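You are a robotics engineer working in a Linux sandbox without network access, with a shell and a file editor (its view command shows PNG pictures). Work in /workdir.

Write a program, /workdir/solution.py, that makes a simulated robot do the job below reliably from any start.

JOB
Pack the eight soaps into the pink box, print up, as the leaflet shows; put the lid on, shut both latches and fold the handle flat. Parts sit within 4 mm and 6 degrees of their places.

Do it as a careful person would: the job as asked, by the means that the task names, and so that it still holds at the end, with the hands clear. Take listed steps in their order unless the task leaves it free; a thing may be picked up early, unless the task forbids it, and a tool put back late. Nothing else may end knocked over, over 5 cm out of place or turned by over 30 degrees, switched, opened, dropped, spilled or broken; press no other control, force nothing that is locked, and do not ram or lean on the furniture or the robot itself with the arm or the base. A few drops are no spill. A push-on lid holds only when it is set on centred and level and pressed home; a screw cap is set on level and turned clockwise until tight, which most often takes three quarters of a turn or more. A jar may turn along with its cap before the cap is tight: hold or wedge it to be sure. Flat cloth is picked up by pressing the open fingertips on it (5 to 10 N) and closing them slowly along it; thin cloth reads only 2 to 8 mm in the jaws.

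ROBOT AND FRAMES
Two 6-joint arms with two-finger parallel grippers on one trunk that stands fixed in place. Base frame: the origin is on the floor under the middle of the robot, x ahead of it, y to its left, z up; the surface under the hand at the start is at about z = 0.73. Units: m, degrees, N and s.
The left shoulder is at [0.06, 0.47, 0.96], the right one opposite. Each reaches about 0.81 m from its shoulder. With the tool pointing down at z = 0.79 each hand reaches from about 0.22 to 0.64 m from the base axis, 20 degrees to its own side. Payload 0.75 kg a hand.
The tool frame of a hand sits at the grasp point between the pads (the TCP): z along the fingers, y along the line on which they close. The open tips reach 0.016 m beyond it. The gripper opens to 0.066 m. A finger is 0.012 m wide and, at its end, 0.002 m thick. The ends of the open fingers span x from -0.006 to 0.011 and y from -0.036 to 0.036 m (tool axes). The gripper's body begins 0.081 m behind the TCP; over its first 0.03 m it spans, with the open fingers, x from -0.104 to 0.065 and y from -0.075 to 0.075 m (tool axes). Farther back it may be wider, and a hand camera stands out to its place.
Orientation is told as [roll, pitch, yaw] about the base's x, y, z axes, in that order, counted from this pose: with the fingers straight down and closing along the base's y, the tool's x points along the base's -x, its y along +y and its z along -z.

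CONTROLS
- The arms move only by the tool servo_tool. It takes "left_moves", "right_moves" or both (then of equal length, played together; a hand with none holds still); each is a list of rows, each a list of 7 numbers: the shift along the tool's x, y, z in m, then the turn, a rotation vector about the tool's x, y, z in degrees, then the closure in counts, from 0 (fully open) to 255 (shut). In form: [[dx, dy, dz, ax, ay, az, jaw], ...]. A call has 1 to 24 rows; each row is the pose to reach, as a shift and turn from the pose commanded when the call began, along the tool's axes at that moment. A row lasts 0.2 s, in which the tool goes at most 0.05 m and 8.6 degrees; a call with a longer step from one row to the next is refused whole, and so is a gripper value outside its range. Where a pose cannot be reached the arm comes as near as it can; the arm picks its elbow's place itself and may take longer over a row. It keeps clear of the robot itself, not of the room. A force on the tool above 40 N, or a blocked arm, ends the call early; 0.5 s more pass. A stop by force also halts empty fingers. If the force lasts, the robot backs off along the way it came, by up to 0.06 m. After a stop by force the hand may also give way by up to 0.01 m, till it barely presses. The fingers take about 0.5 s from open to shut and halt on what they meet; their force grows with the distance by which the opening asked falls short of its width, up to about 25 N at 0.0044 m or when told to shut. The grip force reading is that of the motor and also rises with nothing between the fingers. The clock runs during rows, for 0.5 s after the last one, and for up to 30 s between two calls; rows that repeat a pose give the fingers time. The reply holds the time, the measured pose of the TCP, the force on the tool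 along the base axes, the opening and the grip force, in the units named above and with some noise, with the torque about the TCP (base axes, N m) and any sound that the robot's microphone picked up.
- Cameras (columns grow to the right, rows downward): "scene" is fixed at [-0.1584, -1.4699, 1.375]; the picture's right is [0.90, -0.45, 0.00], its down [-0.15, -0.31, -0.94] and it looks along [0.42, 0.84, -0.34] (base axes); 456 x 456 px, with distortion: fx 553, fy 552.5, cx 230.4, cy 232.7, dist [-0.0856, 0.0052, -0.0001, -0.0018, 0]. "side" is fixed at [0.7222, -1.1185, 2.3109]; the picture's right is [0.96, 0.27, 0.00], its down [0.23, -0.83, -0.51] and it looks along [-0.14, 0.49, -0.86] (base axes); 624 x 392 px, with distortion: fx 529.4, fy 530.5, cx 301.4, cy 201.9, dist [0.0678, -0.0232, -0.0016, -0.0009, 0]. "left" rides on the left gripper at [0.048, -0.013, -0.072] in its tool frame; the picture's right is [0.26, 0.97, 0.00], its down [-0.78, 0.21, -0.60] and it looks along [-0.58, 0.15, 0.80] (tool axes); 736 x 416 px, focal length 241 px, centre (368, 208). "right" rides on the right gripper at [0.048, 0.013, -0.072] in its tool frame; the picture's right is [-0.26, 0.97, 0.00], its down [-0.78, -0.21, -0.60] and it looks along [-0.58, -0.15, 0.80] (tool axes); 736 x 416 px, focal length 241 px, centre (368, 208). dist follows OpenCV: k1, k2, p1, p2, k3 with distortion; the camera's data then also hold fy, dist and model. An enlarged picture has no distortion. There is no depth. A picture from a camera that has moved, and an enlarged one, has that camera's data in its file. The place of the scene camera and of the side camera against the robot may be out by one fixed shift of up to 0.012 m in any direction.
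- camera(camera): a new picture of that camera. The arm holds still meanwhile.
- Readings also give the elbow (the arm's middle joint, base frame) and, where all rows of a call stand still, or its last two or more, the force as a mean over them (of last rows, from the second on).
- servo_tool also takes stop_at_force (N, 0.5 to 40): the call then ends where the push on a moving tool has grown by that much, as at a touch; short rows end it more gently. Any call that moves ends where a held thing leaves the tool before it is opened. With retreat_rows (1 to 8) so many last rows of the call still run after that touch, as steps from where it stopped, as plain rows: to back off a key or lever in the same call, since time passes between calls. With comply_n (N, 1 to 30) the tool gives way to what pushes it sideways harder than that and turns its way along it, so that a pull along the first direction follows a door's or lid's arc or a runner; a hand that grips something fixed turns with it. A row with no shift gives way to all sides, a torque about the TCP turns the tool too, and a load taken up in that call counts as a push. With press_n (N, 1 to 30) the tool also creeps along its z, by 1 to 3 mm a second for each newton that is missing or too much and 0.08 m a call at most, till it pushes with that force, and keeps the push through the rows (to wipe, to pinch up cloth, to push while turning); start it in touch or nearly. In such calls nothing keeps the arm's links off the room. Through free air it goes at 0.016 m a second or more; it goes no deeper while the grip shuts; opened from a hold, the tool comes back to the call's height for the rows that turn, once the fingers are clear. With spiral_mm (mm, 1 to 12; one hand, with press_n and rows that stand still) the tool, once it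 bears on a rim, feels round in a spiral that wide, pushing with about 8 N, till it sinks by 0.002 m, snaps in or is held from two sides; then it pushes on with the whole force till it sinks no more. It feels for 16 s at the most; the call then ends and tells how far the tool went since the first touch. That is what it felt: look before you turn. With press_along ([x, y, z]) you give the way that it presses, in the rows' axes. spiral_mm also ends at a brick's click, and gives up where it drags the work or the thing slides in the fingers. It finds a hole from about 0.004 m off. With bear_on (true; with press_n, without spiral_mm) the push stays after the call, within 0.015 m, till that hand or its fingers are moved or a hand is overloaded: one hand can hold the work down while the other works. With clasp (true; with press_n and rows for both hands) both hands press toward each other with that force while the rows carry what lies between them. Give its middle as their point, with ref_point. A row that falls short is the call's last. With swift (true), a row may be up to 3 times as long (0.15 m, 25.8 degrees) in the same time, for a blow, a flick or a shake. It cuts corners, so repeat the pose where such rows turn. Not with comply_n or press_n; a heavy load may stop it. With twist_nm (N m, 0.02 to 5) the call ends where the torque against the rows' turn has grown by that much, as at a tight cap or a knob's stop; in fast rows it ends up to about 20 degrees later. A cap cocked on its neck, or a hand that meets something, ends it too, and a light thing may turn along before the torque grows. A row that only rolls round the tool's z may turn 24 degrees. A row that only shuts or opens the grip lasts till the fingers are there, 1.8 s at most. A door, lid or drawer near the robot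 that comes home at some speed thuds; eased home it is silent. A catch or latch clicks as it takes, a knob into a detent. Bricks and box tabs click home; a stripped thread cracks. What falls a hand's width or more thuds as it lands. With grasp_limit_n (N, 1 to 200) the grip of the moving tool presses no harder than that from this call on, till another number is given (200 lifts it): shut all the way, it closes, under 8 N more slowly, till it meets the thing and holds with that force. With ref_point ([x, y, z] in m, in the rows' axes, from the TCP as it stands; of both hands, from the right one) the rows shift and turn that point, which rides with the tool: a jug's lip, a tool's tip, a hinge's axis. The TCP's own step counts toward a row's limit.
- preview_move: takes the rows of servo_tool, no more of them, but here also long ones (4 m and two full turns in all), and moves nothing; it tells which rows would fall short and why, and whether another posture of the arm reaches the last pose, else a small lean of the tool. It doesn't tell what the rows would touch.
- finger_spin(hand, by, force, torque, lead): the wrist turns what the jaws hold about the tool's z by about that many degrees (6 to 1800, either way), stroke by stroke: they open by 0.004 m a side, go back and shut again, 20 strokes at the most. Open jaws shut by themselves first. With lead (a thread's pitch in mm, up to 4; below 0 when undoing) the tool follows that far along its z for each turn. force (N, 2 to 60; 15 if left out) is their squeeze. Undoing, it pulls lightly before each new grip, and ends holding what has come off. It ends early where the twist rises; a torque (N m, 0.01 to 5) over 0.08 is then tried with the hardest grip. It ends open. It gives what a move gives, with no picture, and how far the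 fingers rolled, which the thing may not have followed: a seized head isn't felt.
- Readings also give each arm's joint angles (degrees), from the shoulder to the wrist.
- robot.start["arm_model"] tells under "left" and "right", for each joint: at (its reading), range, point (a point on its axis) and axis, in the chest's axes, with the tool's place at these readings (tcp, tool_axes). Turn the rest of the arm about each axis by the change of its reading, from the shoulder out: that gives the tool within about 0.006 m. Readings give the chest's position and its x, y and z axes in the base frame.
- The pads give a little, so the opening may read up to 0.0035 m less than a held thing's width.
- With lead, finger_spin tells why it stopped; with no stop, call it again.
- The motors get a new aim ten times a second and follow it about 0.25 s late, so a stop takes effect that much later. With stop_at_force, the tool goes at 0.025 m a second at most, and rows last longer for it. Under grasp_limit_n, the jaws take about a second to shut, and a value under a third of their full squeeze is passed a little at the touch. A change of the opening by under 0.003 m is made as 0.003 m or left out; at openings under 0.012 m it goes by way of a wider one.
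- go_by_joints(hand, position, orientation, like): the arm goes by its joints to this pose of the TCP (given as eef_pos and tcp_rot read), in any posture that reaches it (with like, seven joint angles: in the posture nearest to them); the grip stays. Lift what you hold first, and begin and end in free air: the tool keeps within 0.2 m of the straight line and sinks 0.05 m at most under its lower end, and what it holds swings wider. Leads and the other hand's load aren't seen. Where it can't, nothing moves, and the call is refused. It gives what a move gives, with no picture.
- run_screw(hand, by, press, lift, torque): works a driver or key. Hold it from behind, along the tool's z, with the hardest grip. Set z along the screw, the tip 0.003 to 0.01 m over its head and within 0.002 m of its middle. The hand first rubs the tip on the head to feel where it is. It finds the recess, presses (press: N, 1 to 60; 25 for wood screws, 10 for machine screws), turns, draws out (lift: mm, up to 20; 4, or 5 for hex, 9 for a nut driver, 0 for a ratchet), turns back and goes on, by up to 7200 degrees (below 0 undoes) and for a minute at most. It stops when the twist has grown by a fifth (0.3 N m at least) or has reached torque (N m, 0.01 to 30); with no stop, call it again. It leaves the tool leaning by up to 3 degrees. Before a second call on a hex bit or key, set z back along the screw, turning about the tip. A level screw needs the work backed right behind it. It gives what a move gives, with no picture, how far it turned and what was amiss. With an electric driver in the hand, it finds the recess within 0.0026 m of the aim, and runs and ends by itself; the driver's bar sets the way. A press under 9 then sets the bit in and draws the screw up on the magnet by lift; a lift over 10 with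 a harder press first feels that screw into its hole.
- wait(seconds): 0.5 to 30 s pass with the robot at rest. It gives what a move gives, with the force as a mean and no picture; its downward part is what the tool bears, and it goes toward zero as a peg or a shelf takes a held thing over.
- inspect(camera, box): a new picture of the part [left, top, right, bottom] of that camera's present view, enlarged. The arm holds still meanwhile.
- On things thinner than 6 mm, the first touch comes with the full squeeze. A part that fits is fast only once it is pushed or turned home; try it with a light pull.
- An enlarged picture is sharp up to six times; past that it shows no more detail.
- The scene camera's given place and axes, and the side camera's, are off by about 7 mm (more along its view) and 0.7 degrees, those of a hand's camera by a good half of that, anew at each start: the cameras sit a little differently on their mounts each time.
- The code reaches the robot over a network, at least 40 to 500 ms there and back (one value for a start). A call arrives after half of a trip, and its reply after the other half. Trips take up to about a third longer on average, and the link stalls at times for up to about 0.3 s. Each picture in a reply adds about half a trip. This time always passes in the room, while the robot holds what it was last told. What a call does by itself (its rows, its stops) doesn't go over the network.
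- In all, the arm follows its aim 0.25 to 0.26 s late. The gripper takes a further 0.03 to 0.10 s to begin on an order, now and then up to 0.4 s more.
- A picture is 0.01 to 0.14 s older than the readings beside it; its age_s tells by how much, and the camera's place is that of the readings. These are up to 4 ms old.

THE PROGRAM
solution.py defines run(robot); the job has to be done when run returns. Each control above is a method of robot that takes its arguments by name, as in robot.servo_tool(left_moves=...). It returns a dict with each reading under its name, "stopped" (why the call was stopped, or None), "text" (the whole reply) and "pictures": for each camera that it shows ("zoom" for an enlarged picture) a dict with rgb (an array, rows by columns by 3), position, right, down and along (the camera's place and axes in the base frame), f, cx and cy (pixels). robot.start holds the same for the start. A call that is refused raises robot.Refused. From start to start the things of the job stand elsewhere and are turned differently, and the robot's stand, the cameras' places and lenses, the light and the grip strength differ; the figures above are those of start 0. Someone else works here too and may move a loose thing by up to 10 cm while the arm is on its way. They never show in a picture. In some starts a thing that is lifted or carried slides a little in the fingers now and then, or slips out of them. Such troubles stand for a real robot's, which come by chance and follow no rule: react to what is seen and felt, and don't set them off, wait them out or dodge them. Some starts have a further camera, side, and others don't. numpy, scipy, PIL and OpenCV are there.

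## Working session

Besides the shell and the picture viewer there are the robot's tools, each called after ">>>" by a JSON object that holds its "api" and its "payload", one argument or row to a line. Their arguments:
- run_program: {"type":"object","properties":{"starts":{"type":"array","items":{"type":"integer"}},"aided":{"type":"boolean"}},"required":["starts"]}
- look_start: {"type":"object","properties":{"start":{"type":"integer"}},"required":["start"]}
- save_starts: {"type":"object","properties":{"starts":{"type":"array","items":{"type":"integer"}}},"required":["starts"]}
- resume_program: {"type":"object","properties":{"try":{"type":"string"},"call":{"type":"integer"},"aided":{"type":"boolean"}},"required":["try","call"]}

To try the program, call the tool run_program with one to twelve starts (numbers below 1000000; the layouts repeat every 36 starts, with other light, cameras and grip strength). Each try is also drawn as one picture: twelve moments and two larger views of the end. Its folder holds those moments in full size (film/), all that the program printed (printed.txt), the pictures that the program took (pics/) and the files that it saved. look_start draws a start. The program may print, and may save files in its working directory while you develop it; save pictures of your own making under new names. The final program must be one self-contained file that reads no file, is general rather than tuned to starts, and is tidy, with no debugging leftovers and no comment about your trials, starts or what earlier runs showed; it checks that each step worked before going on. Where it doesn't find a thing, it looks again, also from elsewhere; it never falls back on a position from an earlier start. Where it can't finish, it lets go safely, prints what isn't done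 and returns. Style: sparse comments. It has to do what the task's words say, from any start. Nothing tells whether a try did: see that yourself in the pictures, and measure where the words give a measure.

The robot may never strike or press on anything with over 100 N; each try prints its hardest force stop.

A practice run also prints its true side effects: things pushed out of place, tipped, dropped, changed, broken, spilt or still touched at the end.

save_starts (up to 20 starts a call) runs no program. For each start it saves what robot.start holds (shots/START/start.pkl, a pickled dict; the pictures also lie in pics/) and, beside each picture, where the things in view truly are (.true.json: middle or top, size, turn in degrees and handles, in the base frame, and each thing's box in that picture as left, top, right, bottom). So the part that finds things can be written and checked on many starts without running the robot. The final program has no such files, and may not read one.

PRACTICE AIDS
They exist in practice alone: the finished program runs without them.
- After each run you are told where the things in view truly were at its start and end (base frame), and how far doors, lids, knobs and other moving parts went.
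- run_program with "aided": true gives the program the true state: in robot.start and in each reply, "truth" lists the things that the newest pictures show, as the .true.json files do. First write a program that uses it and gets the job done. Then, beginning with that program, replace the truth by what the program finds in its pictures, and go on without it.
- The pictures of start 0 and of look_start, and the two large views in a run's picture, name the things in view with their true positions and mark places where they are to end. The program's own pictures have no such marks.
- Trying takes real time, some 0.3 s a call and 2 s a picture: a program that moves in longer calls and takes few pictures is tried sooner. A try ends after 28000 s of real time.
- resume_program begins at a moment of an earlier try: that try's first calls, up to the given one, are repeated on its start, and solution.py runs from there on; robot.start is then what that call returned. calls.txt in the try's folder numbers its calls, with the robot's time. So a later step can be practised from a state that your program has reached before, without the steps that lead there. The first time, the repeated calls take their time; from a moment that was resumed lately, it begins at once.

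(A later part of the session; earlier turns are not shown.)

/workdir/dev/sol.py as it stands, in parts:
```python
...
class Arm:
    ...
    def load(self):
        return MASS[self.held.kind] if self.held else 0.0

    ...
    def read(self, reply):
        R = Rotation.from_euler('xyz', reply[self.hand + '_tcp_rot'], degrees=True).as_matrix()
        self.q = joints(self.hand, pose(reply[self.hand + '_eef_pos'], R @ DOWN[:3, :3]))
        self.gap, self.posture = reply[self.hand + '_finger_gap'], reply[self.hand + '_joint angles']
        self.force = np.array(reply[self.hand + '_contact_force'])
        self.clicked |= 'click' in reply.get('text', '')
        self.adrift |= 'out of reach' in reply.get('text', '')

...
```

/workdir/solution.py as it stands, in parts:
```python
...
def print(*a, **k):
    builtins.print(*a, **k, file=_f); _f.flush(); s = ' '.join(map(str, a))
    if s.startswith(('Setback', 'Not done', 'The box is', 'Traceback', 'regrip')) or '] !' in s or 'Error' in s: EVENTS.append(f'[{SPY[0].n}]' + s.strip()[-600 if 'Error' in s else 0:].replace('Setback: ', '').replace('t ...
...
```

```bash
cd /workdir; cat dev/src/h_handle.py dev/src/i_pack.py
```

```text
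# ---------------------------------------------------------------- moving things about

def grip_width(thing):
    return SOAP[thing.kind][1] if thing.kind in SOAP else 0.0065


class Handling(Scene):
    def __init__(self, robot):
        super().__init__(robot)
        self.attempted, self.failures = [], []

    def near_box(self, points):
        return gaps({self.box: self.pose(self.box)}, points)[0] < 0.1

    def box_stayed(self, before):
        self.search([self.box])
        if norm((self.pose(self.box) - before)[:2, 3]) > 0.015:
            raise Setback('the box has been moved')

    def stray_pink(self, view):
        """Whether a wide pink patch shows where the box should not be."""
        view.hide(apply(inv(self.camera(view)) @ self.pose(self.box), BODY['box']), 20)
        return cv2.erode(colour_map(view, 'box') * view.free, np.ones((25, 25))).max() > 0.5

    def mind_box(self, arm, T):
        """Before the hand goes down beside the box, it stops above the rim and checks that the way is still free."""
        before, points = self.pose(self.box), apply(T, arm.points())
        if not self.near_box(points):
            return
        q = arm.raised(arm.joints_for(T), TABLE + BOX_HEIGHT + 0.03 - points[:, 2].min())
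        # The right hand works with its back to the box.
        in_doubt = arm.hand == 'right' and not self.box_in_sight
        for _ in range(2):
            if in_doubt:
                self.look_round(self.box, before[:2, 3], 1)
            self.box_stayed(before)
            self.take(arm.hand).travel(self.estimate.tool(arm.hand, q, arm.load), self.layout())
            view = self.observe(arm)
            in_doubt = not self.box_in_sight and (self.stray_pink(view) or not self.box.known)
            print('station', self.box_in_sight, in_doubt)  # DEBUG
            if not in_doubt:
                break
        self.box_stayed(before)
        self.take(arm.hand)

    def check_stayed(self, thing, before):
        change = to_twist(inv(before) @ self.pose(thing))
        if norm(change[:2]) > 0.02 or abs(change[5]) > 12 * DEG:
            raise Setback(f'the {thing.name} lies elsewhere')
        return norm(change[:2])

    def approach(self, thing, hold, height=0.045):
        """Hovers over a thing until a fresh picture finds it right under the hand."""
        arm = self.take(hold.hand)
        arm.opening, planned = hold.opening, self.pose(thing)
        if thing is not self.box:
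            self.mind_box(arm, planned @ hold.grip)
        self.check_stayed(thing, planned)
        self.attempted = [planned @ hold.grip]
        for _ in range(3):
            planned = self.pose(thing)
            self.glance(arm, thing, up(height) @ planned @ hold.grip)
            if self.check_stayed(thing, planned) < 0.008:
                break
        T = self.pose(thing) @ hold.grip
        if arm.room(T, self.layout(thing)) < 0:
            raise Setback(f'something is in the way at the {thing.name}')
        return arm, T

    def lower(self, arm, T, point=TIP, slack=0.002):
        """Goes down to T; False if something holds the tool up."""
        arm.line(T, step=0.012)
        for _ in range(3):
            high = arm.miss(T, point)[2]
            if -0.006 < high < slack or high > 0.007 or arm.pressed:
                break
            arm.line(up(-0.001) @ T)
        return arm.miss(T, point)[2] < slack + 0.002

    def grasp(self, arm, thing, T, lift):
        """Goes down round a thing, shuts the fingers on it and lifts it."""
        top = apply(self.pose(thing), BODY[thing.kind])[:, 2].max()
        above = up(top + 0.007 - apply(T, gripper_points(arm.opening))[:, 2].min()) @ T
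        arm.line(above, learn=True)
        arm.settle(above)
        if not self.lower(arm, T):
            raise Setback(f'a finger landed on the {thing.name}')
        opening, slant = arm.opening, abs((inv(self.pose(thing)) @ T)[2, 1])
        arm.fingers(0)
        print('gap', arm.gap, slant.round(2))  # DEBUG
        if not -0.005 < arm.gap - grip_width(thing) < 0.003 + 0.018 * slant:
            arm.fingers(opening)
            raise Setback(f'the fingers missed the {thing.name}')
        arm.held, arm.grasp, thing.packed = thing, inv(arm.tool) @ self.pose(thing), False
        arm.line(up(lift) @ arm.tool, step=0.012)
        self.check_held(arm)

    def pick(self, thing, hold):
        arm, T = self.approach(thing, hold)
        self.grasp(arm, thing, T, 0.04)
        return arm

    def check_held(self, arm):
        """Looks at what the hand holds, and at what else is in view."""
        view = self.observe(arm)
        if view.grasp is None:
            arm.fingers(0)
            if not -0.005 < arm.gap - grip_width(arm.held) < 0.003:
                raise Setback(f'the {arm.held.name} has slipped')
            view = self.observe(arm)
        return view

    def release(self, arm, z):
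        thing, T = arm.held, arm.tool @ arm.grasp
        arm.fingers(OPEN if thing.kind in SOAP else 0.04)
        arm.held = None
        middle = apply(T, [[0, 0, (TABLE - thing.table_z) / 2]])[0]
        self.estimate.put(thing, flat(*middle[:2], yaw_of(T)), z, (0.004, 0.004, 3))

    def set_down(self, arm, goal):
        self.mind_box(arm, goal @ inv(arm.grasp))
        arm.travel(up(0.035) @ goal @ inv(arm.grasp), self.layout())
        self.observe(arm)
        if arm.room(goal @ inv(arm.grasp), self.layout()) < -0.006:
            raise Setback(f'the place for the {arm.held.name} is taken')
        self.lower(arm, up(-0.0005) @ goal @ inv(arm.grasp), arm.grasp)
        self.release(arm, arm.held.table_z)
        arm.line(HOVER @ arm.tool, step=0.015)

    def put_aside(self, arm):
        """Sets what the hand holds down on the nearest free place."""
        thing, layout, here = arm.held, self.layout(), arm.tool @ arm.grasp
        planner = Planner(self.estimate, layout, self.front)
        goals = planner.places(thing, np.arange(0.27, 0.62, 0.03), np.arange(-0.75, 0.35, 0.03),
                               yaw_of(here) + np.arange(-90, 91, 45))
        cost, blocked = planner.holding(Hold('carry', arm.hand, inv(arm.grasp), 0), goals[:, None], layout)
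        room = gaps(layout, apply(goals, SPACE[thing.kind])).min(1)
        cost += norm(goals[:, :2, 3] - here[:2, 3]) + 2 * ramp(-room, -0.04, -0.01) + 10 * (blocked.any(1) | (room < 0.01))
        if cost.min() > 10:
            raise Setback(f'no free place for the {thing.name}')
        self.set_down(arm, goals[cost.argmin()])

    def carry(self, move):
        self.set_down(self.pick(move.thing, move.hold), move.goal)

    def slide(self, move):
        """Pinches the box's rim and slides the box along the table."""
        hold = move.hold
        arm, T = self.approach(self.box, hold)
        arm.line(up(0.02) @ T, learn=True)
        arm.settle(up(0.02) @ T, across=0.0015)
        self.lower(arm, T)
        arm.fingers(0)
        before = self.pose(self.box)
        grip = inv(before) @ arm.tool
        try:
            if not 0.006 < arm.gap < 0.02:
                raise Setback('the fingers missed the rim')
            arm.line(*between(before, move.goal, np.linspace(0.25, 1, 4)) @ grip, step=0.015)
        finally:
            self.estimate.put(self.box, arm.tool @ inv(grip), doubt=(0.01, 0.01, 5))
            self.box_moved(before)
            arm.fingers(hold.opening)
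        arm.line(HOVER @ arm.tool)
        self.look_in_box(arm)

    def drag(self, move):
        """Presses the fingertips on a soap, behind its middle so that it doesn't tip, and draws it along the table."""
        thing, hold = move.thing, move.hold
        arm, T = self.approach(thing, hold, 0.035)
        start, way = self.pose(thing), (move.goal - self.pose(thing))[:3, 3] * [1, 1, 0]
        behind = pose(-0.005 * (unit(way) @ start[:3, 1]) * start[:3, 1])
        T, force = behind @ T, 9 + tilt_of(T @ DOWN) / 8
        arm.line(up(0.012) @ T, learn=True)
        arm.settle(up(0.012) @ T, across=0.002, tries=3)
        arm.press(T, force / 2)
        arm.press(up(arm.miss(T)[2]) @ T, force)
        steps, height = int(norm(way) / 0.04) + 1, arm.miss(T)[2]
        print('pressing', (arm.miss(T) * 1000).round(1), arm.force, arm.q.round(), (arm.command - arm.q).round(1))  # DEBUG
        for part, grip in zip(np.arange(1, steps + 1) / steps, hold.grips(steps + 1)[1:]):
            arm.press(up(height) @ pose(part * way + 0.004 * unit(way)) @ behind @ start @ grip, force)
            print('dragging', (arm.miss(T) * 1000).round(1), arm.force)  # DEBUG
            if arm.miss(T)[2] < height - 0.008:
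                break
            height = arm.miss(T)[2]
            self.estimate.put(thing, pose(arm.miss(T)) @ start, doubt=(0.02, 0.02, 15))
        arm.line(HOVER @ up(height - arm.miss(T)[2]) @ arm.tool)
        self.glance(arm, thing, arm.tool)
        if (self.pose(thing) - start)[:3, 3] @ unit(way) < 0.3 * norm(way):
            raise Setback(f'the {thing.name} does not follow the fingers')

    def make(self, move):
        print('move', move.thing.kind, move.hold.how, move.hold.hand, self.pose(move.thing)[:2, 3].round(3), move.goal[:2, 3].round(3), yaw_of(move.goal).round())  # DEBUG
        {'carry': self.carry, 'slide': self.slide, 'drag': self.drag}[move.hold.how](move)

    def planners(self):
        """A cautious planner, and a bold one for when that finds no way."""
        self.search([thing for thing in self.loose() if not thing.known])
        return [Planner(self.estimate, self.layout(), self.front, self.failures, bold) for bold in (False, True)]

    def fetch(self, kind, holds):
        """Gets a thing of this kind into the right hand, making room and handing it over as needed."""
        for _ in range(10):
            things = [thing for thing in self.loose() if thing.kind == kind]
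            move = next(filter(None, (planner.toward_pick(things, holds, [self.box]) for planner in self.planners())), None)
            if not move:
                break
            if move.goal is None:
                return self.pick(move.thing, move.hold)
            self.make(move)
        raise Setback(f'no {NAMES[kind]} comes within reach')

    def box_view(self, arm, distance, aside):
        box = self.pose(self.box)
        yaw = wrap(yaw_of(box) - 90, 180) + 15 + aside
        return self.viewpoint(arm, box[:3, 3] + [0, 0, BOX_HEIGHT], distance, [yaw], (-10, 0, 10, 20), (-0.08, -0.27, 1))

    def look_in_box(self, arm, distance=0.22, aside=0):
        box = self.pose(self.box)
        view = self.glance(arm, self.box, self.box_view(arm, distance, aside))
        if arm.held and norm((self.pose(self.box) - box)[:2, 3]) > 0.015:
            raise Setback('the box has been moved')
        return view

    def back_off(self, arm):
        """Draws the hand straight up from between things."""
        points = apply(arm.tool, arm.points())
        rise = TABLE + (BOX_HEIGHT + 0.025 if self.near_box(points) else 0.07) - points[:, 2].min()
        if rise > 0.005:
            arm.go([arm.raised(arm.q, part * rise) for part in (0.33, 0.67, 1)], learn=False)

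    def let_go(self, arm):
        """As a last resort, lowers what the hand holds onto whatever lies beneath."""
        while (high := apply(arm.tool, arm.points())[:, 2].min() - TABLE) > 0.004 and not arm.pressed:
            if not self.lower(arm, up(-min(high, 0.015)) @ arm.tool):
                break
        self.release(arm, arm.held.table_z)
        self.back_off(arm)

    def write_off(self, arm):
        """What the hand held has fallen and has to be found again."""
        thing, arm.held = arm.held, None
        self.estimate.put(thing, arm.tool @ arm.grasp, thing.table_z)
        thing.known = False

    def recover(self):
        """Frees both hands after a setback; the hold that was last tried is avoided from now on."""
        self.failures, self.attempted = self.failures + self.attempted, []
        for arm in self.arms.values():
            if arm.held:
                arm.fingers(0)
                if arm.gap < max(grip_width(arm.held) - 0.008, 0.0015):
                    self.write_off(arm)
            self.back_off(arm)
            if arm.held:
                self.observe(arm)
                self.put_aside(arm)


# ---------------------------------------------------------------- packing

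BOX_VIEWS = ((0.22, 0), (0.17, 30), (0.19, -30), (0.26, 0))
SLOT_PITCH = 0.071
SLOTS = [('red', -1), ('red', 1), ('green', 0)] * 2 + [('cream', -1), ('cream', 1)]
# Tilt, offset and depth of the grip. In the first layer the hand leans, so that its cameras clear the rim and the walls.
SLOT_GRIPS = [(15, 0.016, 0.013)] * 2 + [(9, 0.007, 0.013)] + [(0, 0, 0.015)] * 5


def slot_pose(index):
    """Where a soap belongs, in the box's frame."""
    column = SLOTS[index][1]
    top = BOX_FLOOR + sum(SOAP[kind][2] for kind, other in SLOTS[:index + 1] if other == column)
    return shift(column * SLOT_PITCH, 0, top) @ turn('z', 90)


def rocked(kind, roll, pitch):
    """A soap tipped about its middle and raised to stand on its lowest edge."""
    middle = up(-SOAP[kind][2] / 2)
    T = turn('y', pitch) @ turn('x', roll)
    half = SOAP[kind] / 2 - 0.003
    return up(np.abs(T[..., 2, :3]) @ half - half[2]) @ middle @ T @ inv(middle)


def handy(box):
    """Whether the right arm can fill a box that stands so, and the arms can reach its latches."""
    x, y, askew = box[..., 0, 3], box[..., 1, 3], wrap(yaw_of(box) - 90, 180)
    left_end = np.stack([x - 0.33 * np.sin(askew * DEG), y + 0.33 * np.cos(askew * DEG)], -1)
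    return ((0.36 < x) & (x < 0.535) & (-0.335 < y) & (y < -0.2) & (np.abs(askew) < 17)
            & (norm(left_end - SHOULDER['left'][:2]) < 0.592))


class Packing(Handling):
    def __init__(self, robot):
        super().__init__(robot)
        self.tries = [0] * len(SLOTS)

    @property
    def filled(self):
        return {soap.slot: soap for soap in self.soaps if soap.packed}

    def station_box(self):
        """Brings the box to where both arms can work on it, its long side toward the robot."""
        for _ in range(14):
            planner, bold = self.planners()
            judge, here = bold if self.filled else planner, self.pose(self.box)
            if handy(here) and not any(judge.stranded(soap, self.box, here) for soap in self.loose() if soap.kind in SOAP):
                return
            goals = planner.places(self.box, np.arange(0.38, 0.53, 0.02), np.arange(-0.32, -0.21, 0.02),
                                   [82, 90, 98, -82, -90, -98])
            goals = goals[handy(shift(0.015, -0.012) @ goals)]
            cost = 12 * norm(goals[:, :2, 3] - [0.43, -0.27]) + np.abs(wrap(yaw_of(goals) - 95, 180)) / 20
            move = planner.toward_box_place(self.box, goals, cost) or bold.toward_box_place(self.box, goals, cost)
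            if not move:
                break
            self.make(move)
        raise Setback('no room for the box')

    def placing_pose(self, arm, slot):
        """The tool's pose that sets the held soap in this slot, as level as the walls allow."""
        kind, box = arm.held.kind, self.pose(self.box)
        slot = max((slot, slot @ turn('z', 180)), key=lambda T: -(box @ T @ inv(arm.grasp))[0, 0])
        angles = grid(np.arange(-18.0, 19), np.arange(-6.0, 7, 2))
        tools = slot @ rocked(kind, *angles.T) @ inv(arm.grasp)
        room = wall_gap(apply(tools, gripper_points(OPEN)))
        best = (np.abs(angles) @ [1, 3] + 4000 * np.maximum(0.0045 - room, 0)).argmin()
        print('placing', angles[best], room[best].round(4))  # DEBUG
        if room[best] < 0.0005:
            raise Setback(f'the {arm.held.name} sits badly in the fingers')
        return box @ tools[best]

    def set_in(self, arm, slot):
        """Lowers the held soap to this place in the box and lets go."""
        soap, top = arm.held, TABLE + slot[2, 3]
        middle = up(-SOAP[soap.kind][2] / 2)
        T = self.placing_pose(arm, slot)
        rise = min((arm.tool @ arm.grasp)[2, 3], TABLE + BOX_HEIGHT + 0.025 + SOAP[soap.kind][2]) - top
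        arm.line(up(rise) @ T, up(0.011) @ T, learn=True)
        for _ in range(3):
            grasp = arm.grasp
            arm.settle(up(0.003) @ T, grasp @ middle, 0.0007, 0.002)
            self.check_held(arm)
            if (np.abs(to_twist(inv(grasp) @ arm.grasp)) > spread(0.0008, 1.5)).any():
                T = self.placing_pose(arm, slot)
            miss = arm.miss(T, arm.grasp @ middle)
            print('settled', (miss * 1000).round(1), arm.force)  # DEBUG
            if norm(miss[:2]) < 0.0016 and miss[2] < 0.006:
                break
        if miss[2] > 0.008:
            raise Setback(f'the {soap.name} does not go down')
        soap.packed = True
        self.release(arm, top)
        # Seen from here and then from above with the rim, the soap tells the arm's error deep in the box.
        self.observe(arm)
        arm.line(up(TABLE + BOX_HEIGHT + 0.04 - top) @ arm.tool, step=0.015)

    def misfit(self, index):
        """How far a packed soap lies from its slot, as a part of what the job allows."""
        off = inv(self.pose(self.box) @ slot_pose(index)) @ self.pose(self.filled[index])
        return max(norm(off[:3, 3]) / 0.004, abs(wrap(yaw_of(off), 180)) / 6, tilt_of(off) / 6)

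    def write_off(self, arm):
        thing = arm.held
        super().write_off(arm)
        if thing.slot is not None and self.over_box(self.pose(thing)[:3, 3]):
            thing.packed, thing.z = True, TABLE + slot_pose(thing.slot)[2, 3]

    def see_packed(self, soap):
        """Looks into the box, from other places too if need be, till this soap shows."""
        arm = self.take('right')
        arm.opening = OPEN
        for distance, aside in BOX_VIEWS:
            if soap in self.look_in_box(arm, distance, aside).sightings:
                return
            soap.known = False
        soap.packed, soap.z = False, soap.table_z
        raise Setback(f'a {soap.name} is not seen in the box')

    def regrip(self, soap):
        """Takes hold of a soap in the box again."""
        arm, box, here = self.take('right'), self.pose(self.box), self.pose(soap)
        here = here @ turn('z', 180 * (here[0, 0] < 0))
        choices = grid(np.arange(-20, 21, 2), np.arange(0, 25, 3), np.arange(-0.01, 0.031, 0.005))
        roll, tilt, offset = choices.T
        tools = (here @ shift(offset, 0, -0.009 - 0.033 * np.abs(np.sin(roll * DEG)))
                 @ turn('x', roll) @ turn('y', -tilt) @ DOWN @ inv(TIP))
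        points = apply(tools, gripper_points(OPEN))
        room = wall_gap(apply(inv(box), points))
        others = {other: self.pose(other) for other in self.soaps if other.packed and other is not soap}
        if others:
            room = np.minimum(room, gaps(others, points).min(1) + 0.002)
        unusual = np.abs(choices - [0, *SLOT_GRIPS[soap.slot][:2]]) @ [1, 0.3, 200]
        best = (unusual + 4000 * np.maximum(0.004 - room, 0)).argmin()
        print('regrip', choices[best], room[best])  # DEBUG
        if room[best] < 0:
            raise Setback(f'the fingers have no room at the {soap.name}')
        arm.opening = OPEN
        arm.travel(up(TABLE + BOX_HEIGHT + 0.04 - here[2, 3]) @ tools[best], self.layout())
        self.grasp(arm, soap, tools[best], 0.012)
        return arm

    def pack_next(self):
        """Sets the next soap in, or one that is out of place again, and looks at the result."""
        self.search([self.box])
        index = self.unfinished_slots()[0]
        slot = slot_pose(index)
        if index in self.filled:
            if not self.filled[index].known:
                return self.see_packed(self.filled[index])
            if self.tries[index] > 8:
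                raise Setback(f'a {self.filled[index].name} does not stay in its place')
            self.tries[index] += 1
            arm = self.regrip(self.filled[index])
        else:
            self.station_box()
            arm = self.fetch(SLOTS[index][0], either_way('carry', ['right'], [(grip_pose(*SLOT_GRIPS[index]), 1)]))
            arm.held.slot = index
            self.look_in_box(arm, 0.19)
            if not self.filled:
                # Nothing guides the hand in the empty box, so the first soap goes by way of its middle.
                slot[0, 3], self.tries[index] = 0, -1
        self.set_in(arm, slot)
        self.see_packed(self.filled[index])
        off = inv(slot_pose(index)) @ inv(self.pose(self.box)) @ self.pose(self.filled[index])  # DEBUG
        print('PACKED', index, (off[:2, 3] * 1000).round(1), wrap(yaw_of(off), 180).round(1), 'true', true_off(self, index))  # DEBUG

    def unfinished_slots(self):
        def uncovered(index):
            return not any(other > index and SLOTS[other][1] == SLOTS[index][1] for other in self.filled)

        def allowed(index):
            tries = self.tries[index]
            return 2 if tries > 5 else min(0.56 + 0.09 * tries, 0.92) if index == max(self.filled) else 0.92

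        askew = [index for index, soap in self.filled.items()
                 if uncovered(index) and (not soap.known or self.misfit(index) > allowed(index))]
        return askew + [index for index in range(len(SLOTS)) if index not in self.filled]
```

```bash
cd /workdir; cat dev/src/j_close.py dev/src/k_run.py; cat dev/r1.py dev/dbg.py
```

```text
# ---------------------------------------------------------------- lid, latches and handle

LATCH_HINGE = shift(0.158, 0, -0.013)
HANDLE_HINGE = up(0.018)
HANDLE = np.array([[side * x, 0, r] for side in (1, -1) for x, r in (
    (0.005, 0.0345), (0.015, 0.0345), (0.025, 0.0345), (0.035, 0.0338), (0.043, 0.031), (0.05, 0.026),
    (0.054, 0.019), (0.053, 0.012))])


# The lower fingertip's ways round a latch's hinge, in mm outward and up. Its pad first drags the hanging
# flap out by its end, then gets under it, lifts it and tips it toward the lid.
BEFORE_FLAP, UNDER_FLAP = (14, -33), (-3, -33)
DRAG_OUT = [(-3, -24), (7, -22), (16, -17), (22, -25), BEFORE_FLAP]
LIFT = [(0, -23), (9, -17), (16, -8), (19, 4), (16, 13), (11, 18), (6, 18), (1, 18), (-4, 18)]


def latch_tools(hinge, end, lean, swing, path):
    """Poses of a hand that points at the box's end, one finger over the other, its camera toward the robot."""
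    x, z = np.transpose(path) / 1000
    turned = turn('z', swing) @ turn('y', lean) @ DOWN @ turn('z', end)
    tip = TIP @ shift(0, -np.sign(turned[2, 1]) * OPEN / 2)
    return hinge @ shift(x + 0.0045 * abs(np.sin(swing * DEG)), 0.02 * np.sin(swing * DEG), z) @ turned @ inv(tip)


def handle_angle(view, lid):
    """How far the handle leans from upright toward the lid's y: it is bluer and darker than the lid beside it."""
    angles = np.arange(-94.0, 95)
    bar = view.project(apply(lid @ HANDLE_HINGE @ turn('x', -angles), HANDLE))
    along = np.concatenate([np.gradient(half, axis=1) for half in np.split(bar, 2, 1)], 1)
    across = unit(along)[..., ::-1] * [1, -1] * view.f / norm(lid[:3, 3])
    inner = np.mean([sample(view.rgb, bar + k * across) for k in (-0.0015, 0, 0.0015)], 0)
    outer = np.mean([sample(view.rgb, bar + k * across) for k in (-0.007, 0.007)], 0)
    contrast = blueness(inner) - blueness(outer) + 0.008 * ramp(brighter(outer, inner), 0, 0.3)
    score = (np.clip(contrast, -0.01, 0.04) * (sample(view.free, bar) > 0.99)).mean(1)
    print('handle score', score.max().round(4))  # DEBUG
    return angles[score.argmax()] if score.max() > 0.0058 else None


def flap_hangs(view, lid):
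    """Whether the pink bar behind the latch toward the lid's x shows; None if the fingers hide the place."""
    bar = view.project(apply(lid @ LATCH_HINGE, grid([-0.004, 0, 0.0026], np.linspace(-0.02, 0.02, 9), [0.009])))
    shown = sample(view.free, bar) > 0.99
    return bool(np.median(redness(sample(view.rgb, bar))[shown]) > 0.05) if shown.sum() > 2 else None


def lid_rise(lid):
    """How far the highest edge of a lid stands above its place on the box."""
    return apply(lid, outline_points(LID_OUT, 0)[0])[:, 2].max() - TABLE - LID_SEAT


class Closing(Packing):
    def __init__(self, robot):
        super().__init__(robot)
        self.seated = self.latched = self.folded = False
        self.open_ends, self.off_centre = [-90, 90], []

    def lid_frame(self, end=90):
        """The lid's pose with x toward the robot's left (90) or right (-90)."""
        lid = up(LID_SEAT) @ self.pose(self.box)
        return lid @ turn('z', 180 * (lid[1, 0] * end < 0))

    def seat_for(self, arm, grip):
        """The lid's place in the box's frame, the way round that suits the arm."""
        return max((flat(0, 0, flip, LID_SEAT) for flip in (0, 180)),
                   key=lambda T: joint_margin(arm.joints_for(HOVER @ self.pose(self.box) @ T @ grip)))

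    def try_seat(self, arm, seat):
        """Lowers the lid; gives how high it stays."""
        def over(height):
            return up(height) @ self.pose(self.box) @ seat @ inv(arm.grasp)

        arm.line(over(0.022), learn=True)
        arm.settle(over(0.015), arm.grasp)
        self.check_held(arm)
        arm.settle(over(0.013), arm.grasp)
        self.lower(arm, over(-0.001), arm.grasp, 0.004)
        self.check_held(arm)
        lid = inv(self.pose(self.box)) @ arm.tool @ arm.grasp  # DEBUG
        print('lid', (lid[:3, 3] * 1000).round(1), tilt_of(lid).round(1), arm.force, true_lid(arm))  # DEBUG
        return lid_rise(arm.tool @ arm.grasp)

    def put_lid(self):
        self.off_centre = [soap.name for index, soap in self.filled.items() if self.misfit(index) > 1]
        self.station_box()
        arm, grip = self.take('right'), LID_HOLDS[0].grip
        self.look_in_box(arm)
        # The lid will hide the box, so the arm first sees it from the posture that sets the lid on.
        self.glance(arm, self.box, up(0.03) @ self.pose(self.box) @ self.seat_for(arm, grip) @ grip)
        self.fetch('lid', LID_HOLDS)
        seat = self.seat_for(arm, inv(arm.grasp))
        arm.travel(HOVER @ self.pose(self.box) @ seat @ inv(arm.grasp), self.layout())
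        self.check_held(arm)
        for x, y in ((0, 0), (4, 0), (-4, 0), (0, 3.5), (0, -3.5), (7, 0), (-7, 0)):
            high = self.try_seat(arm, shift(x / 1000, y / 1000) @ seat)
            if not 0.0065 < high < 0.025:
                break
            arm.line(up(0.02) @ arm.tool, step=0.012)
            self.check_held(arm)
        if high > 0.0065:
            raise Setback('the lid does not go down')
        self.lid.packed = True
        self.release(arm, TABLE + LID_SEAT)
        arm.line(up(0.06) @ arm.tool, step=0.015)

    def write_off(self, arm):
        thing = arm.held
        super().write_off(arm)
        if thing is self.lid and self.over_box(self.pose(thing)[:3, 3]):
            thing.packed = True

    def lift_off(self, arm, lid):
        self.estimate.put(self.lid, lid)
        self.lid.lean, arm.opening = inv(self.pose(self.lid)) @ lid, LID_HOLDS[0].opening
        T = max((lid @ hold.grip for hold in LID_HOLDS[:2]), key=lambda T: joint_margin(arm.joints_for(T)))
        arm.travel(HOVER @ T, self.layout())
        self.grasp(arm, self.lid, T, 0.04)

    def press_home(self, arm, lid):
        """Presses on the raised end of a lid that one latch holds, and draws it away from that latch."""
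        lid = lid @ turn('z', 180 * (lid[2, 0] < 0))
        T, arm.opening = pose(apply(lid, [[0.1, 0, 0.02]])[0]) @ grip_pose(0, 0, 0), 0.02
        arm.travel(HOVER @ T, self.layout())
        arm.line(up(0.01) @ T, learn=True)
        for along in (0, 0.005, 0.01):
            arm.press(up(-0.006) @ pose(along * lid[:3, 0]) @ T, 10)
        arm.line(HOVER @ arm.tool)
        self.open_ends = [-90, 90]

    def check_lid(self):
        """Looks whether the lid lies flat on the box."""
        arm = self.take('right')
        arm.opening = OPEN
        for distance, aside in BOX_VIEWS:
            arm.travel(self.box_view(arm, distance + 0.03, aside), self.layout())
            view = arm.picture()
            view.hide_fingers(arm.mount, arm.gap)
            sighting = follow_outline(view, inv(self.camera(view)) @ self.lid_frame(), lid_edges)
            if sighting:
                break
        else:
            self.lid.packed, self.lid.known, self.lid.z = self.latched, False, TABLE
            raise Setback('the lid is not seen on the box')
        lid = self.camera(view) @ sighting.T
        print('lid rise', round(lid_rise(lid) * 1000, 1), tilt_of(lid).round(1), sighting.match)  # DEBUG
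        if lid_rise(lid) > 0.007:
            (self.press_home if self.latched else self.lift_off)(arm, lid)
            raise Setback('the lid lay askew')
        self.seated = True
        self.look_in_box(arm, 0.25)

    def see_closed(self, view, end=90):
        """The lid's frame as this picture's camera sees it."""
        if self.box not in view.sightings:
            self.box.known = False
            raise Setback('the box is not where it was')
        return view.sightings[self.box].T @ inv(self.pose(self.box)) @ self.lid_frame(end)

    def look_close(self, arm):
        """The arm's errors are little known where it points level, so each picture may shift it."""
        self.estimate.doubt_arm(arm.hand, spread(0.003, 0.4))
        a = inv(self.pose(self.box)) @ arm.tool @ TIP  # DEBUG
        view = self.observe(arm)
        print('surprise', round(self.estimate.surprise), ((inv(self.pose(self.box)) @ arm.tool @ TIP - a)[:3, 3] * 1000).round(1))  # DEBUG
        return view

    def sight_end(self, arm, places):
        """Looks at the box's end from one place after the other till it shows."""
        for place in places:
            arm.travel(place, self.layout())
            if self.box in self.look_close(arm).sightings:
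                return
        self.box.known = False
        raise Setback('the box is not where it was')

    def line_up(self, end):
        """Brings an arm before a latch; gives the arm, its poses along a path and a place to look from."""
        self.search([self.box])
        others = self.layout(self.box, self.lid)
        for swing, lean, hand in itertools.product((0, 10, -10, 20, -20, 30, -30, 42, -42), (88, 80), HANDS):
            def tools(*path):
                return latch_tools(self.lid_frame(end) @ LATCH_HINGE, end, lean, swing, path)

            def place(height):
                return up(height) @ tools(UNDER_FLAP)[0] @ shift(0.03, 0, -0.075)

            way = np.concatenate([[place(0.11), place(0)], tools(UNDER_FLAP, *LIFT)])
            q = self.arms[hand].joints_for(way)
            if joint_margin(q).min() > 3 and q[:, 2].min() > 20 and gaps(others, apply(way, gripper_points(OPEN))).min() > 0.015:
                arm = self.take(hand)
                arm.opening = OPEN
                self.sight_end(arm, map(place, (0.11, 0.14, 0.08)))
                self.sight_end(arm, map(place, (0, -0.01)))
                print('stroke', hand, swing, lean, q[2])  # DEBUG
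                return arm, tools, place(0.11)
        raise Setback('a latch is out of reach')

    def stroke_latch(self, end):
        """Gives whether the latch clicked, and whether its flap still hangs."""
        arm, tools, place = self.line_up(end)
        def say(tag, p):  # DEBUG
            print(tag, p, (self.lid_frame(end)[:3, :3].T @ arm.miss(tools(p)[0]) * 1000).round(1), arm.force, (arm.command - arm.q).round(1))  # DEBUG
        for point in ((24, -44), (20, -24), BEFORE_FLAP):
            arm.line(*tools(point), learn=True)
        self.look_close(arm)
        arm.clicked = False
        for way in (DRAG_OUT, LIFT):
            for point in (BEFORE_FLAP, UNDER_FLAP):
                arm.settle(tools(point)[0], across=0.002, upright=0.002, tries=3)
                say('at', point)  # DEBUG
            for point in way:
                T = tools(point)[0]
                arm.line(T, step=0.008)
                if not arm.clicked:
                    arm.settle(T, across=0.003, upright=0.003, tries=2)
                say('at', point)  # DEBUG
                if arm.clicked or norm(arm.miss(T)) > 0.009:
                    break
        arm.line(shift(*0.025 * self.lid_frame(end)[:3, 0]) @ arm.tool, place)
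        self.estimate.loosen(self.box, (0.003, 0.003, 1))
        view = self.look_close(arm)
        hangs = flap_hangs(view, self.see_closed(view, end)) if self.box in view.sightings else None
        print('latch', arm.clicked, hangs, angles(arm))  # DEBUG
        return arm.clicked, not arm.clicked if hangs is None else hangs

    def shut_latch(self):
        """A latch clicks as it takes; one that stays up through three silent strokes was shut already."""
        for _ in range(3):
            clicked, hangs = self.stroke_latch(self.open_ends[0])
            if hangs:
                self.seated = False
                raise Setback('a latch has not shut')
            if clicked:
                break
        self.open_ends, self.latched = self.open_ends[1:], True

    def see_handle(self):
        self.search([self.box])
        arm = self.take('right')
        arm.opening = 0.03
        for distance, aside in ((0.28, 40), (0.24, 28), (0.3, 55)):
            lid = self.lid_frame()
            view = self.look_at(arm, lid[:3, 3] + [0, 0, 0.02], distance, yaw_of(lid) - np.array([aside, 50]), (36, 28), (0, -0.45, 1))
            angle = handle_angle(view, self.see_closed(view))
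            print('handle', angle, angles(arm))  # DEBUG
            if angle is not None:
                return arm, angle
        raise Setback('the handle is not seen')

    def push_handle(self, arm, side, path):
        """Leads both fingertips along a path: mm toward one side of the handle's hinge and over it."""
        hinge, path = self.lid_frame() @ HANDLE_HINGE, np.array(path) / 1000
        for tilt in (0, 8, 16, 24):
            tools = hinge @ shift(0, side * path[:, 0], path[:, 1]) @ turn('z', -90) @ grip_pose(tilt, 0, 0)
            if arm.joints_for(tools)[:, 2].min() > 17:
                break
        arm.travel(up(0.03) @ tools[0], self.layout())
        arm.line(tools[0], learn=True)
        arm.settle(tools[0], across=0.001, upright=0.002)
        arm.line(*tools[1:], step=0.008)
        print('pushed', (arm.miss(tools[-1]) * 1000).round(1), arm.force)  # DEBUG
        arm.line(up(0.03) @ shift(*(tools[-2] - tools[-1])[:3, 3] / 2) @ tools[-1])

    def fold_handle(self):
        """The handle folds to one side only; a light nudge tells which."""
        arm, angle = self.see_handle()
        side = 1 if angle > -3 else -1
        for depth in (0, 2, 4, 6, 8):
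            if abs(angle) < 13:
                self.push_handle(arm, side, [(-21, 28), (depth, 28)])
                before, angle = angle, self.see_handle()[1]
                side *= 1 if side * (angle - before) > 4 else -1
        for depth in (0, 0, -4, -8):
            if abs(angle) < 13:
                break
            if abs(angle) < 50:
                self.push_handle(arm, np.sign(angle), [(-21, 28), (0, 27), (12, 21), (22, 12)])
                angle = self.see_handle()[1]
                continue
            reach, height = 34.5 * np.sin(abs(angle) * DEG), 34.5 * np.cos(angle * DEG)
            self.push_handle(arm, np.sign(angle), [(reach, height + 12), (33, height / 2), (34, depth)])
            angle = self.see_handle()[1]
            self.folded = abs(angle) >= 84
            if self.folded:
                return
        raise Setback('the handle does not fold flat')


# ---------------------------------------------------------------- the job

class Job(Closing):
    def steps(self):
        """Each step's name, whether it is still to do, and the action that works on it."""
        return (('freeing the hands', any(arm.held for arm in self.arms.values()), self.recover),
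                ('finding the things', not self.surveyed, self.survey),
                ('packing the soaps', not self.lid.packed and bool(self.unfinished_slots()), self.pack_next),
                ('putting the lid on', not self.lid.packed, self.put_lid),
                ('seating the lid', not self.seated, self.check_lid),
                ('shutting the latches', bool(self.open_ends), self.shut_latch),
                ('folding the handle', not self.folded, self.fold_handle))

    def attempt(self, action):
        try:
            action()
            return True
        except (Setback, self.robot.Refused, ValueError, cv2.error) as setback:
            print('Setback:', setback)
            return False

    def work(self):
        setbacks = 0
        while setbacks < 10:
            actions = [action for _, to_do, action in self.steps() if to_do]
            if not actions:
                break
            if self.attempt(actions[0]):
                setbacks, self.attempted = 0, []
                checkpoint(self)  # DEBUG
            else:
                setbacks += 1
                self.attempt(self.recover)
        for arm in self.arms.values():
            if arm.held:
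                self.attempt(lambda: self.let_go(arm))
            self.attempt(lambda: arm.travel(PARKED[arm.hand], self.layout()))
        left = [name for name, to_do, _ in self.steps() if to_do]
        left += ['centring a ' + name for name in self.off_centre]
        print('Not done: ' + ', '.join(left) if left else 'The box is packed and shut.')


def run(robot):
    Job(robot).work()
@guarded
def run(robot):
    Job(robot).work()
import pickle, time, traceback
np.set_printoptions(suppress=True, precision=4, linewidth=170)
LOG = []
import builtins
_f = open('log.txt', 'w'); EVENTS = []
def print(*a, **k):
    builtins.print(*a, **k, file=_f); _f.flush(); s = ' '.join(map(str, a))
    if s.startswith(('Setback', 'Not done', 'The box is', 'Traceback', 'regrip')) or '] !' in s or 'Error' in s: EVENTS.append(f'[{SPY[0].n}]' + s.strip()[-600 if 'Error' in s else 0:].replace('Setback: ', '').replace('the ', ''))
SPY = []
class Spy:
    def __init__(s, r): s.r, s.start, s.Refused, s.n, s.truth = r, r.start, r.Refused, 0, {}
    def __getattr__(s, k):
        def f(**kw):
            rep = getattr(s.r, k)(**kw); s.n += 1
            for l in rep['text'].split('\n'):
                if any(w in l.lower() for w in ('reach', 'sound', 'hear', 'stopped', 'click', 'thud', 'slip', 'left the')): print(f'   [{s.n}] !', l[:200])
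            if rep.get('truth') and k == 'camera': s.truth = rep['truth']
            return rep
        return f
def report(job):
    for t in job.things + [job.leaflet]: print('  ', t.kind, t.known, job.estimate.x[t.slots].round(3), end=';')
    print()
_obs = Scene.observe
def observe(self, arm):
    v = _obs(self, arm)
    LOG.append(dict(n=arm.robot.n, hand=arm.hand, q=v.q, load=v.load, gap=arm.gap, mount=v.mount, balance=arm.balance, grasp=v.grasp, cam=self.camera(v), truth=arm.robot.truth,
                    poses=[(t.kind, self.pose(t), t.known) for t in self.things], seen=[(self.things.index(t), s.T, s.information, s.match, s.seen) for t, s in v.sightings.items()]))
    print(f'   [{arm.robot.n}] {arm.hand[0]} sees', ' '.join(f'{t.kind[0]}{s.match:.2f}' for t, s in v.sightings.items()), 'lost:' + ''.join(t.kind[0] for t in self.things if t.found and not t.known) if any(t.found and not t.known for t in self.things) else '',
          '' if not arm.held else 'NOT IN HAND' if v.grasp is None else f'tip in {arm.held.kind} {((inv(v.grasp) @ TIP)[:3, 3] * 1000).round(1)} {Rotation.from_matrix((inv(v.grasp) @ inv(DOWN))[:3, :3]).as_euler("xyz", degrees=True).round(1)}')
    return v
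Scene.observe = observe
GO = []
_go = Arm.go
def go(self, way, step=0.02, learn=True, dwell=False):
    q0, c0 = self.q, self.command
    _go(self, way, step, learn, dwell)
    GO.append(dict(n=self.robot.n, hand=self.hand, q0=q0, c0=c0, way=np.array(way), command=self.command, q=self.q, load=self.load, learn=learn, step=step, force=self.force))
Arm.go = go
def guarded(f):
    def run(robot):
        SPY.append(Spy(robot))
        try: f(SPY[0])
        except Exception: print(traceback.format_exc()[-900:])
        builtins.print('; '.join(EVENTS)[-1100:], 'wall', round(time.time() - T0))
        pickle.dump(LOG, open('log.pkl', 'wb')); pickle.dump(GO, open('go.pkl', 'wb'))
    return run
def true_off(job, index):
    tr = job.arms['right'].robot.truth
    if not tr: return None
    tr = tr if isinstance(tr, list) else tr.get('things', tr)
    mid = lambda t: np.array(t['centre'])
    yaw = lambda t: t['yaw']
    try:
        b = [t for t in tr if t['name'] == 'storage box'][0]
        B = flat(*mid(b)[:2], yaw(b)); B = B @ turn('z', 180 * ((inv(B) @ job.pose(job.box))[0, 0] < 0))
        S = B @ slot_pose(index); c = (S @ up(-SOAP[SLOTS[index][0]][2] / 2))[:3, 3]
        s = min((t for t in tr if t['name'] == 'soap pack'), key=lambda t: norm(mid(t) - c))
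        return (S[:3, :3].T @ (mid(s) - c) * 1000).round(1), round(wrap(yaw(s) - yaw_of(S), 180), 1)
    except Exception as e: return repr(e)
def resumed(robot, path=None):
    st = dict(robot.wait(seconds=0.5))
    if path:
        import sys, types
        class U(pickle.Unpickler):
            def find_class(s, m, n): return globals()[n] if n in ('Job', 'Arm', 'Thing', 'Estimate', 'Scene') else super().find_class(m, n)
        job = Job.__new__(Job); job.__dict__ = U(open(path, 'rb')).load()
        job.pose = job.estimate.pose; job.robot = robot
        for t in job.things + [job.leaflet]: t.name = NAMES[t.kind]; t.__dict__.setdefault('lean', None)
        for k, v in dict(box_in_sight=False, surveyed=True, open_ends=[-90, 90], folded=False, seated=False, latched=False, off_centre=[], tries=[0] * 8).items(): job.__dict__.setdefault(k, v)
        for a in job.arms.values(): a.robot = robot; a.clicked = False; a.read(st); a.__dict__.setdefault('learnt_at', a.q)
        return job
    st['pictures'] = {h: robot.camera(camera=h)['pictures'][h] for h in HANDS}
    robot.start = st
    return Job(robot)
def save(job, name='state.pkl'):
    import sys, types
    m = sys.modules.setdefault(Job.__module__, types.ModuleType(Job.__module__))
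    for c in (Job, Arm, Thing, Estimate): setattr(m, c.__name__, c)
    rs = [a.robot for a in job.arms.values()]
    for a in job.arms.values(): a.robot = None
    pickle.dump({k: v for k, v in job.__dict__.items() if k not in ('pose', 'robot', 'filled')}, open(name, 'wb'))
    for a, r in zip(job.arms.values(), rs): a.robot = r
def zoom(job, arm, point, k=4):
    v = arm.picture() if False else None
    cam = arm.tool @ arm.mount; P = apply(inv(cam), [point])[0]; u = P[:2] / P[2] * 241.3 + [368, 208]
    w, h = 368 / k, 208 / k; u = np.clip(u, [w, h], [736 - w, 416 - h])
    p = arm.robot.inspect(camera=arm.hand, box=[int(x) for x in (u[0] - w, u[1] - h, u[0] + w, u[1] + h)])['pictures']['zoom']
    LOG.append(dict(n=arm.robot.n, hand=arm.hand, cam=cam, zoom=(p['f'], p['cx'], p['cy']), poses=[(t.kind, job.pose(t), t.known) for t in job.things], q=arm.q, zaxes=camera_place(p), given=forward(arm.hand, arm.q) @ arm.given_mount))
    print('zoom', arm.robot.n)
def angles(arm):
    tr = arm.robot.truth; tr = tr if isinstance(tr, list) else tr.get('things', [])
    return [(t['name'].split()[-2][0] + t['name'].split()[-1][0], t['now']) for t in tr if 'now' in t] + [t['centre'][:2] + [t['yaw']] for t in tr if t['name'] == 'storage box']
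def checkpoint(job):
    n = job.robot.n; save(job, f's{n}.pkl'); print('-- checkpoint', n, 'cpu', round(time.process_time()), 'wall', round(time.time() - T0))
T0 = time.time()
def true_lid(arm):
    tr = {t['name']: t for t in arm.robot.truth or []}
    return [(tr[k]['centre'], tr[k]['yaw'], tr[k].get('tilt')) for k in ('soap box lid', 'storage box') if k in tr]
```

```bash
cd /workdir; cat > dev/build.py <<'E'
import sys,os,textwrap,base64
os.chdir('/workdir')
def prints():
    s='# Grey pictures of the printed faces, 1 mm a pixel (JPEG).\nPRINT_PICTURES = {\n'
    for k in('red','green','cream'):
        t=base64.b64encode(open(f'dev/print_{k}.jpg','rb').read()).decode()
        s+=f"    '{k}': (\n"+''.join(f"        '{t[i:i+108]}'\n" for i in range(0,len(t),108))+'    ),\n'
    return s+'}\n\n'
def source(*extra, plain=False):
    fs=sorted(os.listdir('dev/src')); fs=[f for f in fs if f.endswith('.py')]
    s=open('dev/src/'+fs[0]).read()+prints()+''.join(open('dev/src/'+f).read() for f in fs[1:])
    if plain: s=''.join(l for l in s.splitlines(True) if not l.rstrip().endswith('# DEBUG'))
    return s.rstrip()+'\n'+''.join('\n\n'+open(e).read() for e in extra)
if __name__=='__main__':
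    open('solution.py','w').write(source(*sys.argv[1:], plain=len(sys.argv)<2)); open('dev/sol.py','w').write(source())
E
python dev/build.py; wc solution.py; python -m pyflakes solution.py 2>&1 | head; awk 'length>120{print FILENAME": "FNR": "length}' solution.py | wc -l
python - <<'E'
import ast,re,collections
s=open('/workdir/solution.py').read()
t=ast.parse(s)
names=collections.Counter(re.findall(r'[A-Za-z_][A-Za-z_0-9]*',s))
defs=set()
for n in ast.walk(t):
    if isinstance(n,(ast.FunctionDef,ast.ClassDef)): defs.add(n.name)
    if isinstance(n,ast.Name) and isinstance(n.ctx,ast.Store): defs.add(n.id)
    if isinstance(n,ast.Attribute) and isinstance(n.ctx,ast.Store): defs.add(n.attr)
    if isinstance(n,ast.arg): defs.add(n.arg)
print([d for d in defs if names[d]<2])
# unused locals
for f in ast.walk(t):
    if isinstance(f,ast.FunctionDef):
        st={n.id for n in ast.walk(f) if isinstance(n,ast.Name) and isinstance(n.ctx,ast.Store)}|{a.arg for a in f.args.args}
        ld={n.id for n in ast.walk(f) if isinstance(n,ast.Name) and isinstance(n.ctx,ast.Load)}
        u=st-ld-{'_','self'}
        if u: print(f.name,u)
E
awk 'length>120{print FNR": "$0}' solution.py; ls; ls shots | wc -l; ls tries 2>/dev/null | tail -3
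```

```text
  2325  13671 118252 solution.py
python3.13: No module named pyflakes
19
['run', 'block_corners']
558:         return np.where(is_opening, np.maximum(pinkness(outer), washed_out(outer)) * ramp(brighter(outer, inner), 0, 0.2),
1010:             way = np.vstack([np.linspace(a, b, int(np.abs(b - a).max() / 2.5) + 2) for a, b in zip(corners, corners[1:])])
1080: BOX_HOLDS = either_way('slide', ['right'], [(shift(x, y, BOX_HEIGHT) @ grip_pose(tilt, 0, 0.014), 1 + tilt / 40 + 5 * abs(x))
1081:                                             for x in (-0.06, 0, 0.06) for y in (-0.09, 0.09) for tilt in (0, 20)], 0.045)
1085: DRAG_STYLES = [(*style, aside) for style in ((-15, 0, 0), (15, 0, 0), (30, 0, 0), (37, 0.025, 0), (41, 0.06, 0), (48, 0.06, 90))
1097:         holds.append(Hold('drag', hand, first, 2.5 + (abs(tilt) + roll / 2) / 60 + abs(aside) / 100, 0 if roll else 0.02, last))
1287: LOOKOUTS = (('left', 0.27, 0.22), ('left', 0.42, 0.2), ('left', 0.58, 0.2), ('right', 0.3, -0.15), ('right', 0.47, -0.1),
1359:                 colours, seen = view.rectify(view.rgb, inv(arm.tool @ arm.mount) @ flat(0.52, -0.22, 0), (125, 45), 0.01)
1374:                  & (unit(rays)[:, 2] > (0.55 if thing.kind in SOAP else 0.42)) & (norm(rays) < (0.5 if thing.kind in SOAP else 0.65)))
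1536:                 if kind in kinds and 0.18 < place[0] < 0.75 and all(norm(np.subtract(place, other)) > 0.06 for other in visited)
1553:                 self.look_at(self.take(hand), (x + 0.06 * again, y, TABLE + 0.03), 0.36, None if again else SQUARE[hand])
1578:         self.front = min(apply(self.pose(thing), prism_points(*PRISMS[thing.kind][0]))[:, 0].min() for thing in self.loose())
1717:         cost += norm(goals[:, :2, 3] - here[:2, 3]) + 2 * ramp(-room, -0.04, -0.01) + 10 * (blocked.any(1) | (room < 0.01))
1781:             move = next(filter(None, (planner.toward_pick(things, holds, [self.box]) for planner in self.planners())), None)
1792:         return self.viewpoint(arm, box[:3, 3] + [0, 0, BOX_HEIGHT], distance, [yaw], (-10, 0, 10, 20), (-0.08, -0.27, 1))
1841: # Tilt, offset and depth of the grip. In the first layer the hand leans, so that its cameras clear the rim and the walls.
1882:             if handy(here) and not any(judge.stranded(soap, self.box, here) for soap in self.loose() if soap.kind in SOAP):
2191:             if joint_margin(q).min() > 3 and q[:, 2].min() > 20 and gaps(others, apply(way, gripper_points(OPEN))).min() > 0.015:
2239:             view = self.look_at(arm, lid[:3, 3] + [0, 0, 0.02], distance, yaw_of(lid) - np.array([aside, 50]), (36, 28), (0, -0.45, 1))
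dev
layouts.py
pics
plotlay.py
runs
shots
solution.py
start0
36
```

```bash
cd /workdir; ls runs | tail; ls shots/* | head -12; ls shots/0/pics; python - <<'E'
import json,glob,numpy as np
rows=[]
for d in sorted(glob.glob('/workdir/shots/*'),key=lambda s:int(s.split('/')[-1])):
    L=None
    for f in glob.glob(d+'/pics/*.true.json'):
        j=json.load(open(f)); j=j if isinstance(j,list) else j.get('things',j)
        for t in j:
            if 'leaf' in t['name']: L=t
    rows.append((d.split('/')[-1], L and (L.get('centre'),L.get('yaw'),L.get('size'))))
for r in rows: print(r)
E
```

```text
037_start225
037_start269
037_start290
037_start291
037_start292
037_start298
037_start302
037_start305
037_start310
037_start341
shots/0:
pics
start.pkl

shots/1:
pics
start.pkl

shots/10:
pics
start.pkl

000_left.json
000_left.png
000_left.true.json
000_right.json
000_right.png
000_right.true.json
000_scene.json
000_scene.png
000_scene.true.json
000_side.json
000_side.png
000_side.true.json
('0', None)
('1', ([0.689, 0.275, 0.863], -94.0, [0.42, 0.193, 0.265]))
('2', None)
('3', None)
('4', None)
('5', None)
('6', None)
('7', None)
('8', None)
('9', None)
('10', None)
('11', None)
('12', None)
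('13', None)
('14', None)
('15', None)
('16', None)
('17', None)
('18', ([0.72, 0.148, 0.863], -85.0, [0.42, 0.193, 0.265]))
('19', None)
('20', None)
('21', None)
('22', None)
('23', None)
('24', None)
('25', None)
('26', None)
('27', None)
('28', None)
('29', None)
('30', None)
('31', None)
('32', None)
('33', None)
('34', None)
('35', None)
```

```bash
cd /workdir; ls runs | wc -l; ls runs/037_start225 | head -30; ls runs/037_start225/pics | head -40; head -40 runs/037_start225/log.txt; du -sh runs; df -h /workdir | tail -1
```

```text
129
calls.txt
film
film.png
go.pkl
log.pkl
log.txt
pics
printed.txt
s108.pkl
s129.pkl
s167.pkl
s237.pkl
s27.pkl
s281.pkl
s333.pkl
s358.pkl
s411.pkl
s466.pkl
s526.pkl
s560.pkl
s564.pkl
s602.pkl
s636.pkl
s666.pkl
s711.pkl
solution.py
000_left.json
000_left.png
000_right.json
000_right.png
000_scene.json
000_scene.png
000_side.json
000_side.png
005_right.json
005_right.png
007_right.json
007_right.png
008_right.json
008_right.png
011_right.json
011_right.png
013_right.json
013_right.png
016_right.json
016_right.png
021_left.json
021_left.png
023_left.json
023_left.png
026_left.json
026_left.png
028_left.json
028_left.png
031_left.json
031_left.png
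033_left.json
033_left.png
037_right.json
037_right.png
040_right.json
040_right.png
041_right.json
041_right.png
043_right.json
043_right.png
   [7] r sees b0.93 l0.93 r0.94 r0.94 r0.94 g0.96  
   [9] r sees b0.84 r0.90 c0.84  
   [11] r sees b0.87  
   [13] r sees l1.00  
   [21] l sees b0.99 r0.91 r0.85 g0.81 c0.89 r0.89 g0.96  
   [23] l sees b0.98 r0.89 r0.90 r0.74 r0.89 c0.89 g0.95  
   [25] l sees r0.91 c0.88 g0.92 c0.84  
   [27] l sees r0.93 g0.96  
-- checkpoint 27 cpu 9 wall 56
move red carry right [ 0.576 -0.013] [ 0.31 -0.43] 90.0
   [30] r sees b0.91  
   [33] r sees r0.97 c0.85  
station False False
   [35] r sees r0.94  
gap 0.0574 0.0
   [46] r sees   tip in red [  1.7   0.1 -19.1] [   0.1  -29.3 -179.9]
   [48] r sees   tip in red [  4.    0.  -13.3] [  0.1 -31.1 180. ]
   [51] r sees   NOT IN HAND
station False False
   [54] r sees   tip in red [  2.4   0.2 -13.9] [   0.7  -31.7 -179.5]
move box slide right [ 0.57  -0.269] [ 0.48 -0.28] 98.0
   [60] r sees b1.00 l0.94  
   [70] r sees b0.93 r0.88  
   [73] r sees b0.90 r0.92  
station True False
   [76] r sees r0.95  
gap 0.0574 0.0
   [86] r sees   tip in red [ 16.5   0.  -11.2] [ -0.4 -14.8   0.1]
   [88] r sees b0.74 r0.89  tip in red [ 16.7   0.  -11.1] [ -0.4 -14.9   0.1]
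placing [0. 0.] 0.0062
   [96] r sees   tip in red [ 16.6   0.1 -11.1] [ -0.3 -14.8   0.1]
settled [3.6 1.6 6.4] [-3.2 -2.7 -0.6]
   [103] r sees   tip in red [ 16.6   0.1 -11.1] [ -0.2 -14.8   0.1]
settled [-0.8 -0.3  1.8] [-0.6 -1.  -1.2]
   [105] r sees r0.84  
   [108] r sees b0.90 r0.84 r0.87  
PACKED 0 [ -1.4 -71.1] -0.1 true (array([ -1. , -70.9,  -0.5]), np.float64(0.0))
-- checkpoint 108 cpu 23 wall 193
regrip [ 0.   15.    0.02] 0.008089101274721705
gap 0.0574 0.0
7.2G	runs
/dev/vda        252G  9.0G   73G  12% /
```

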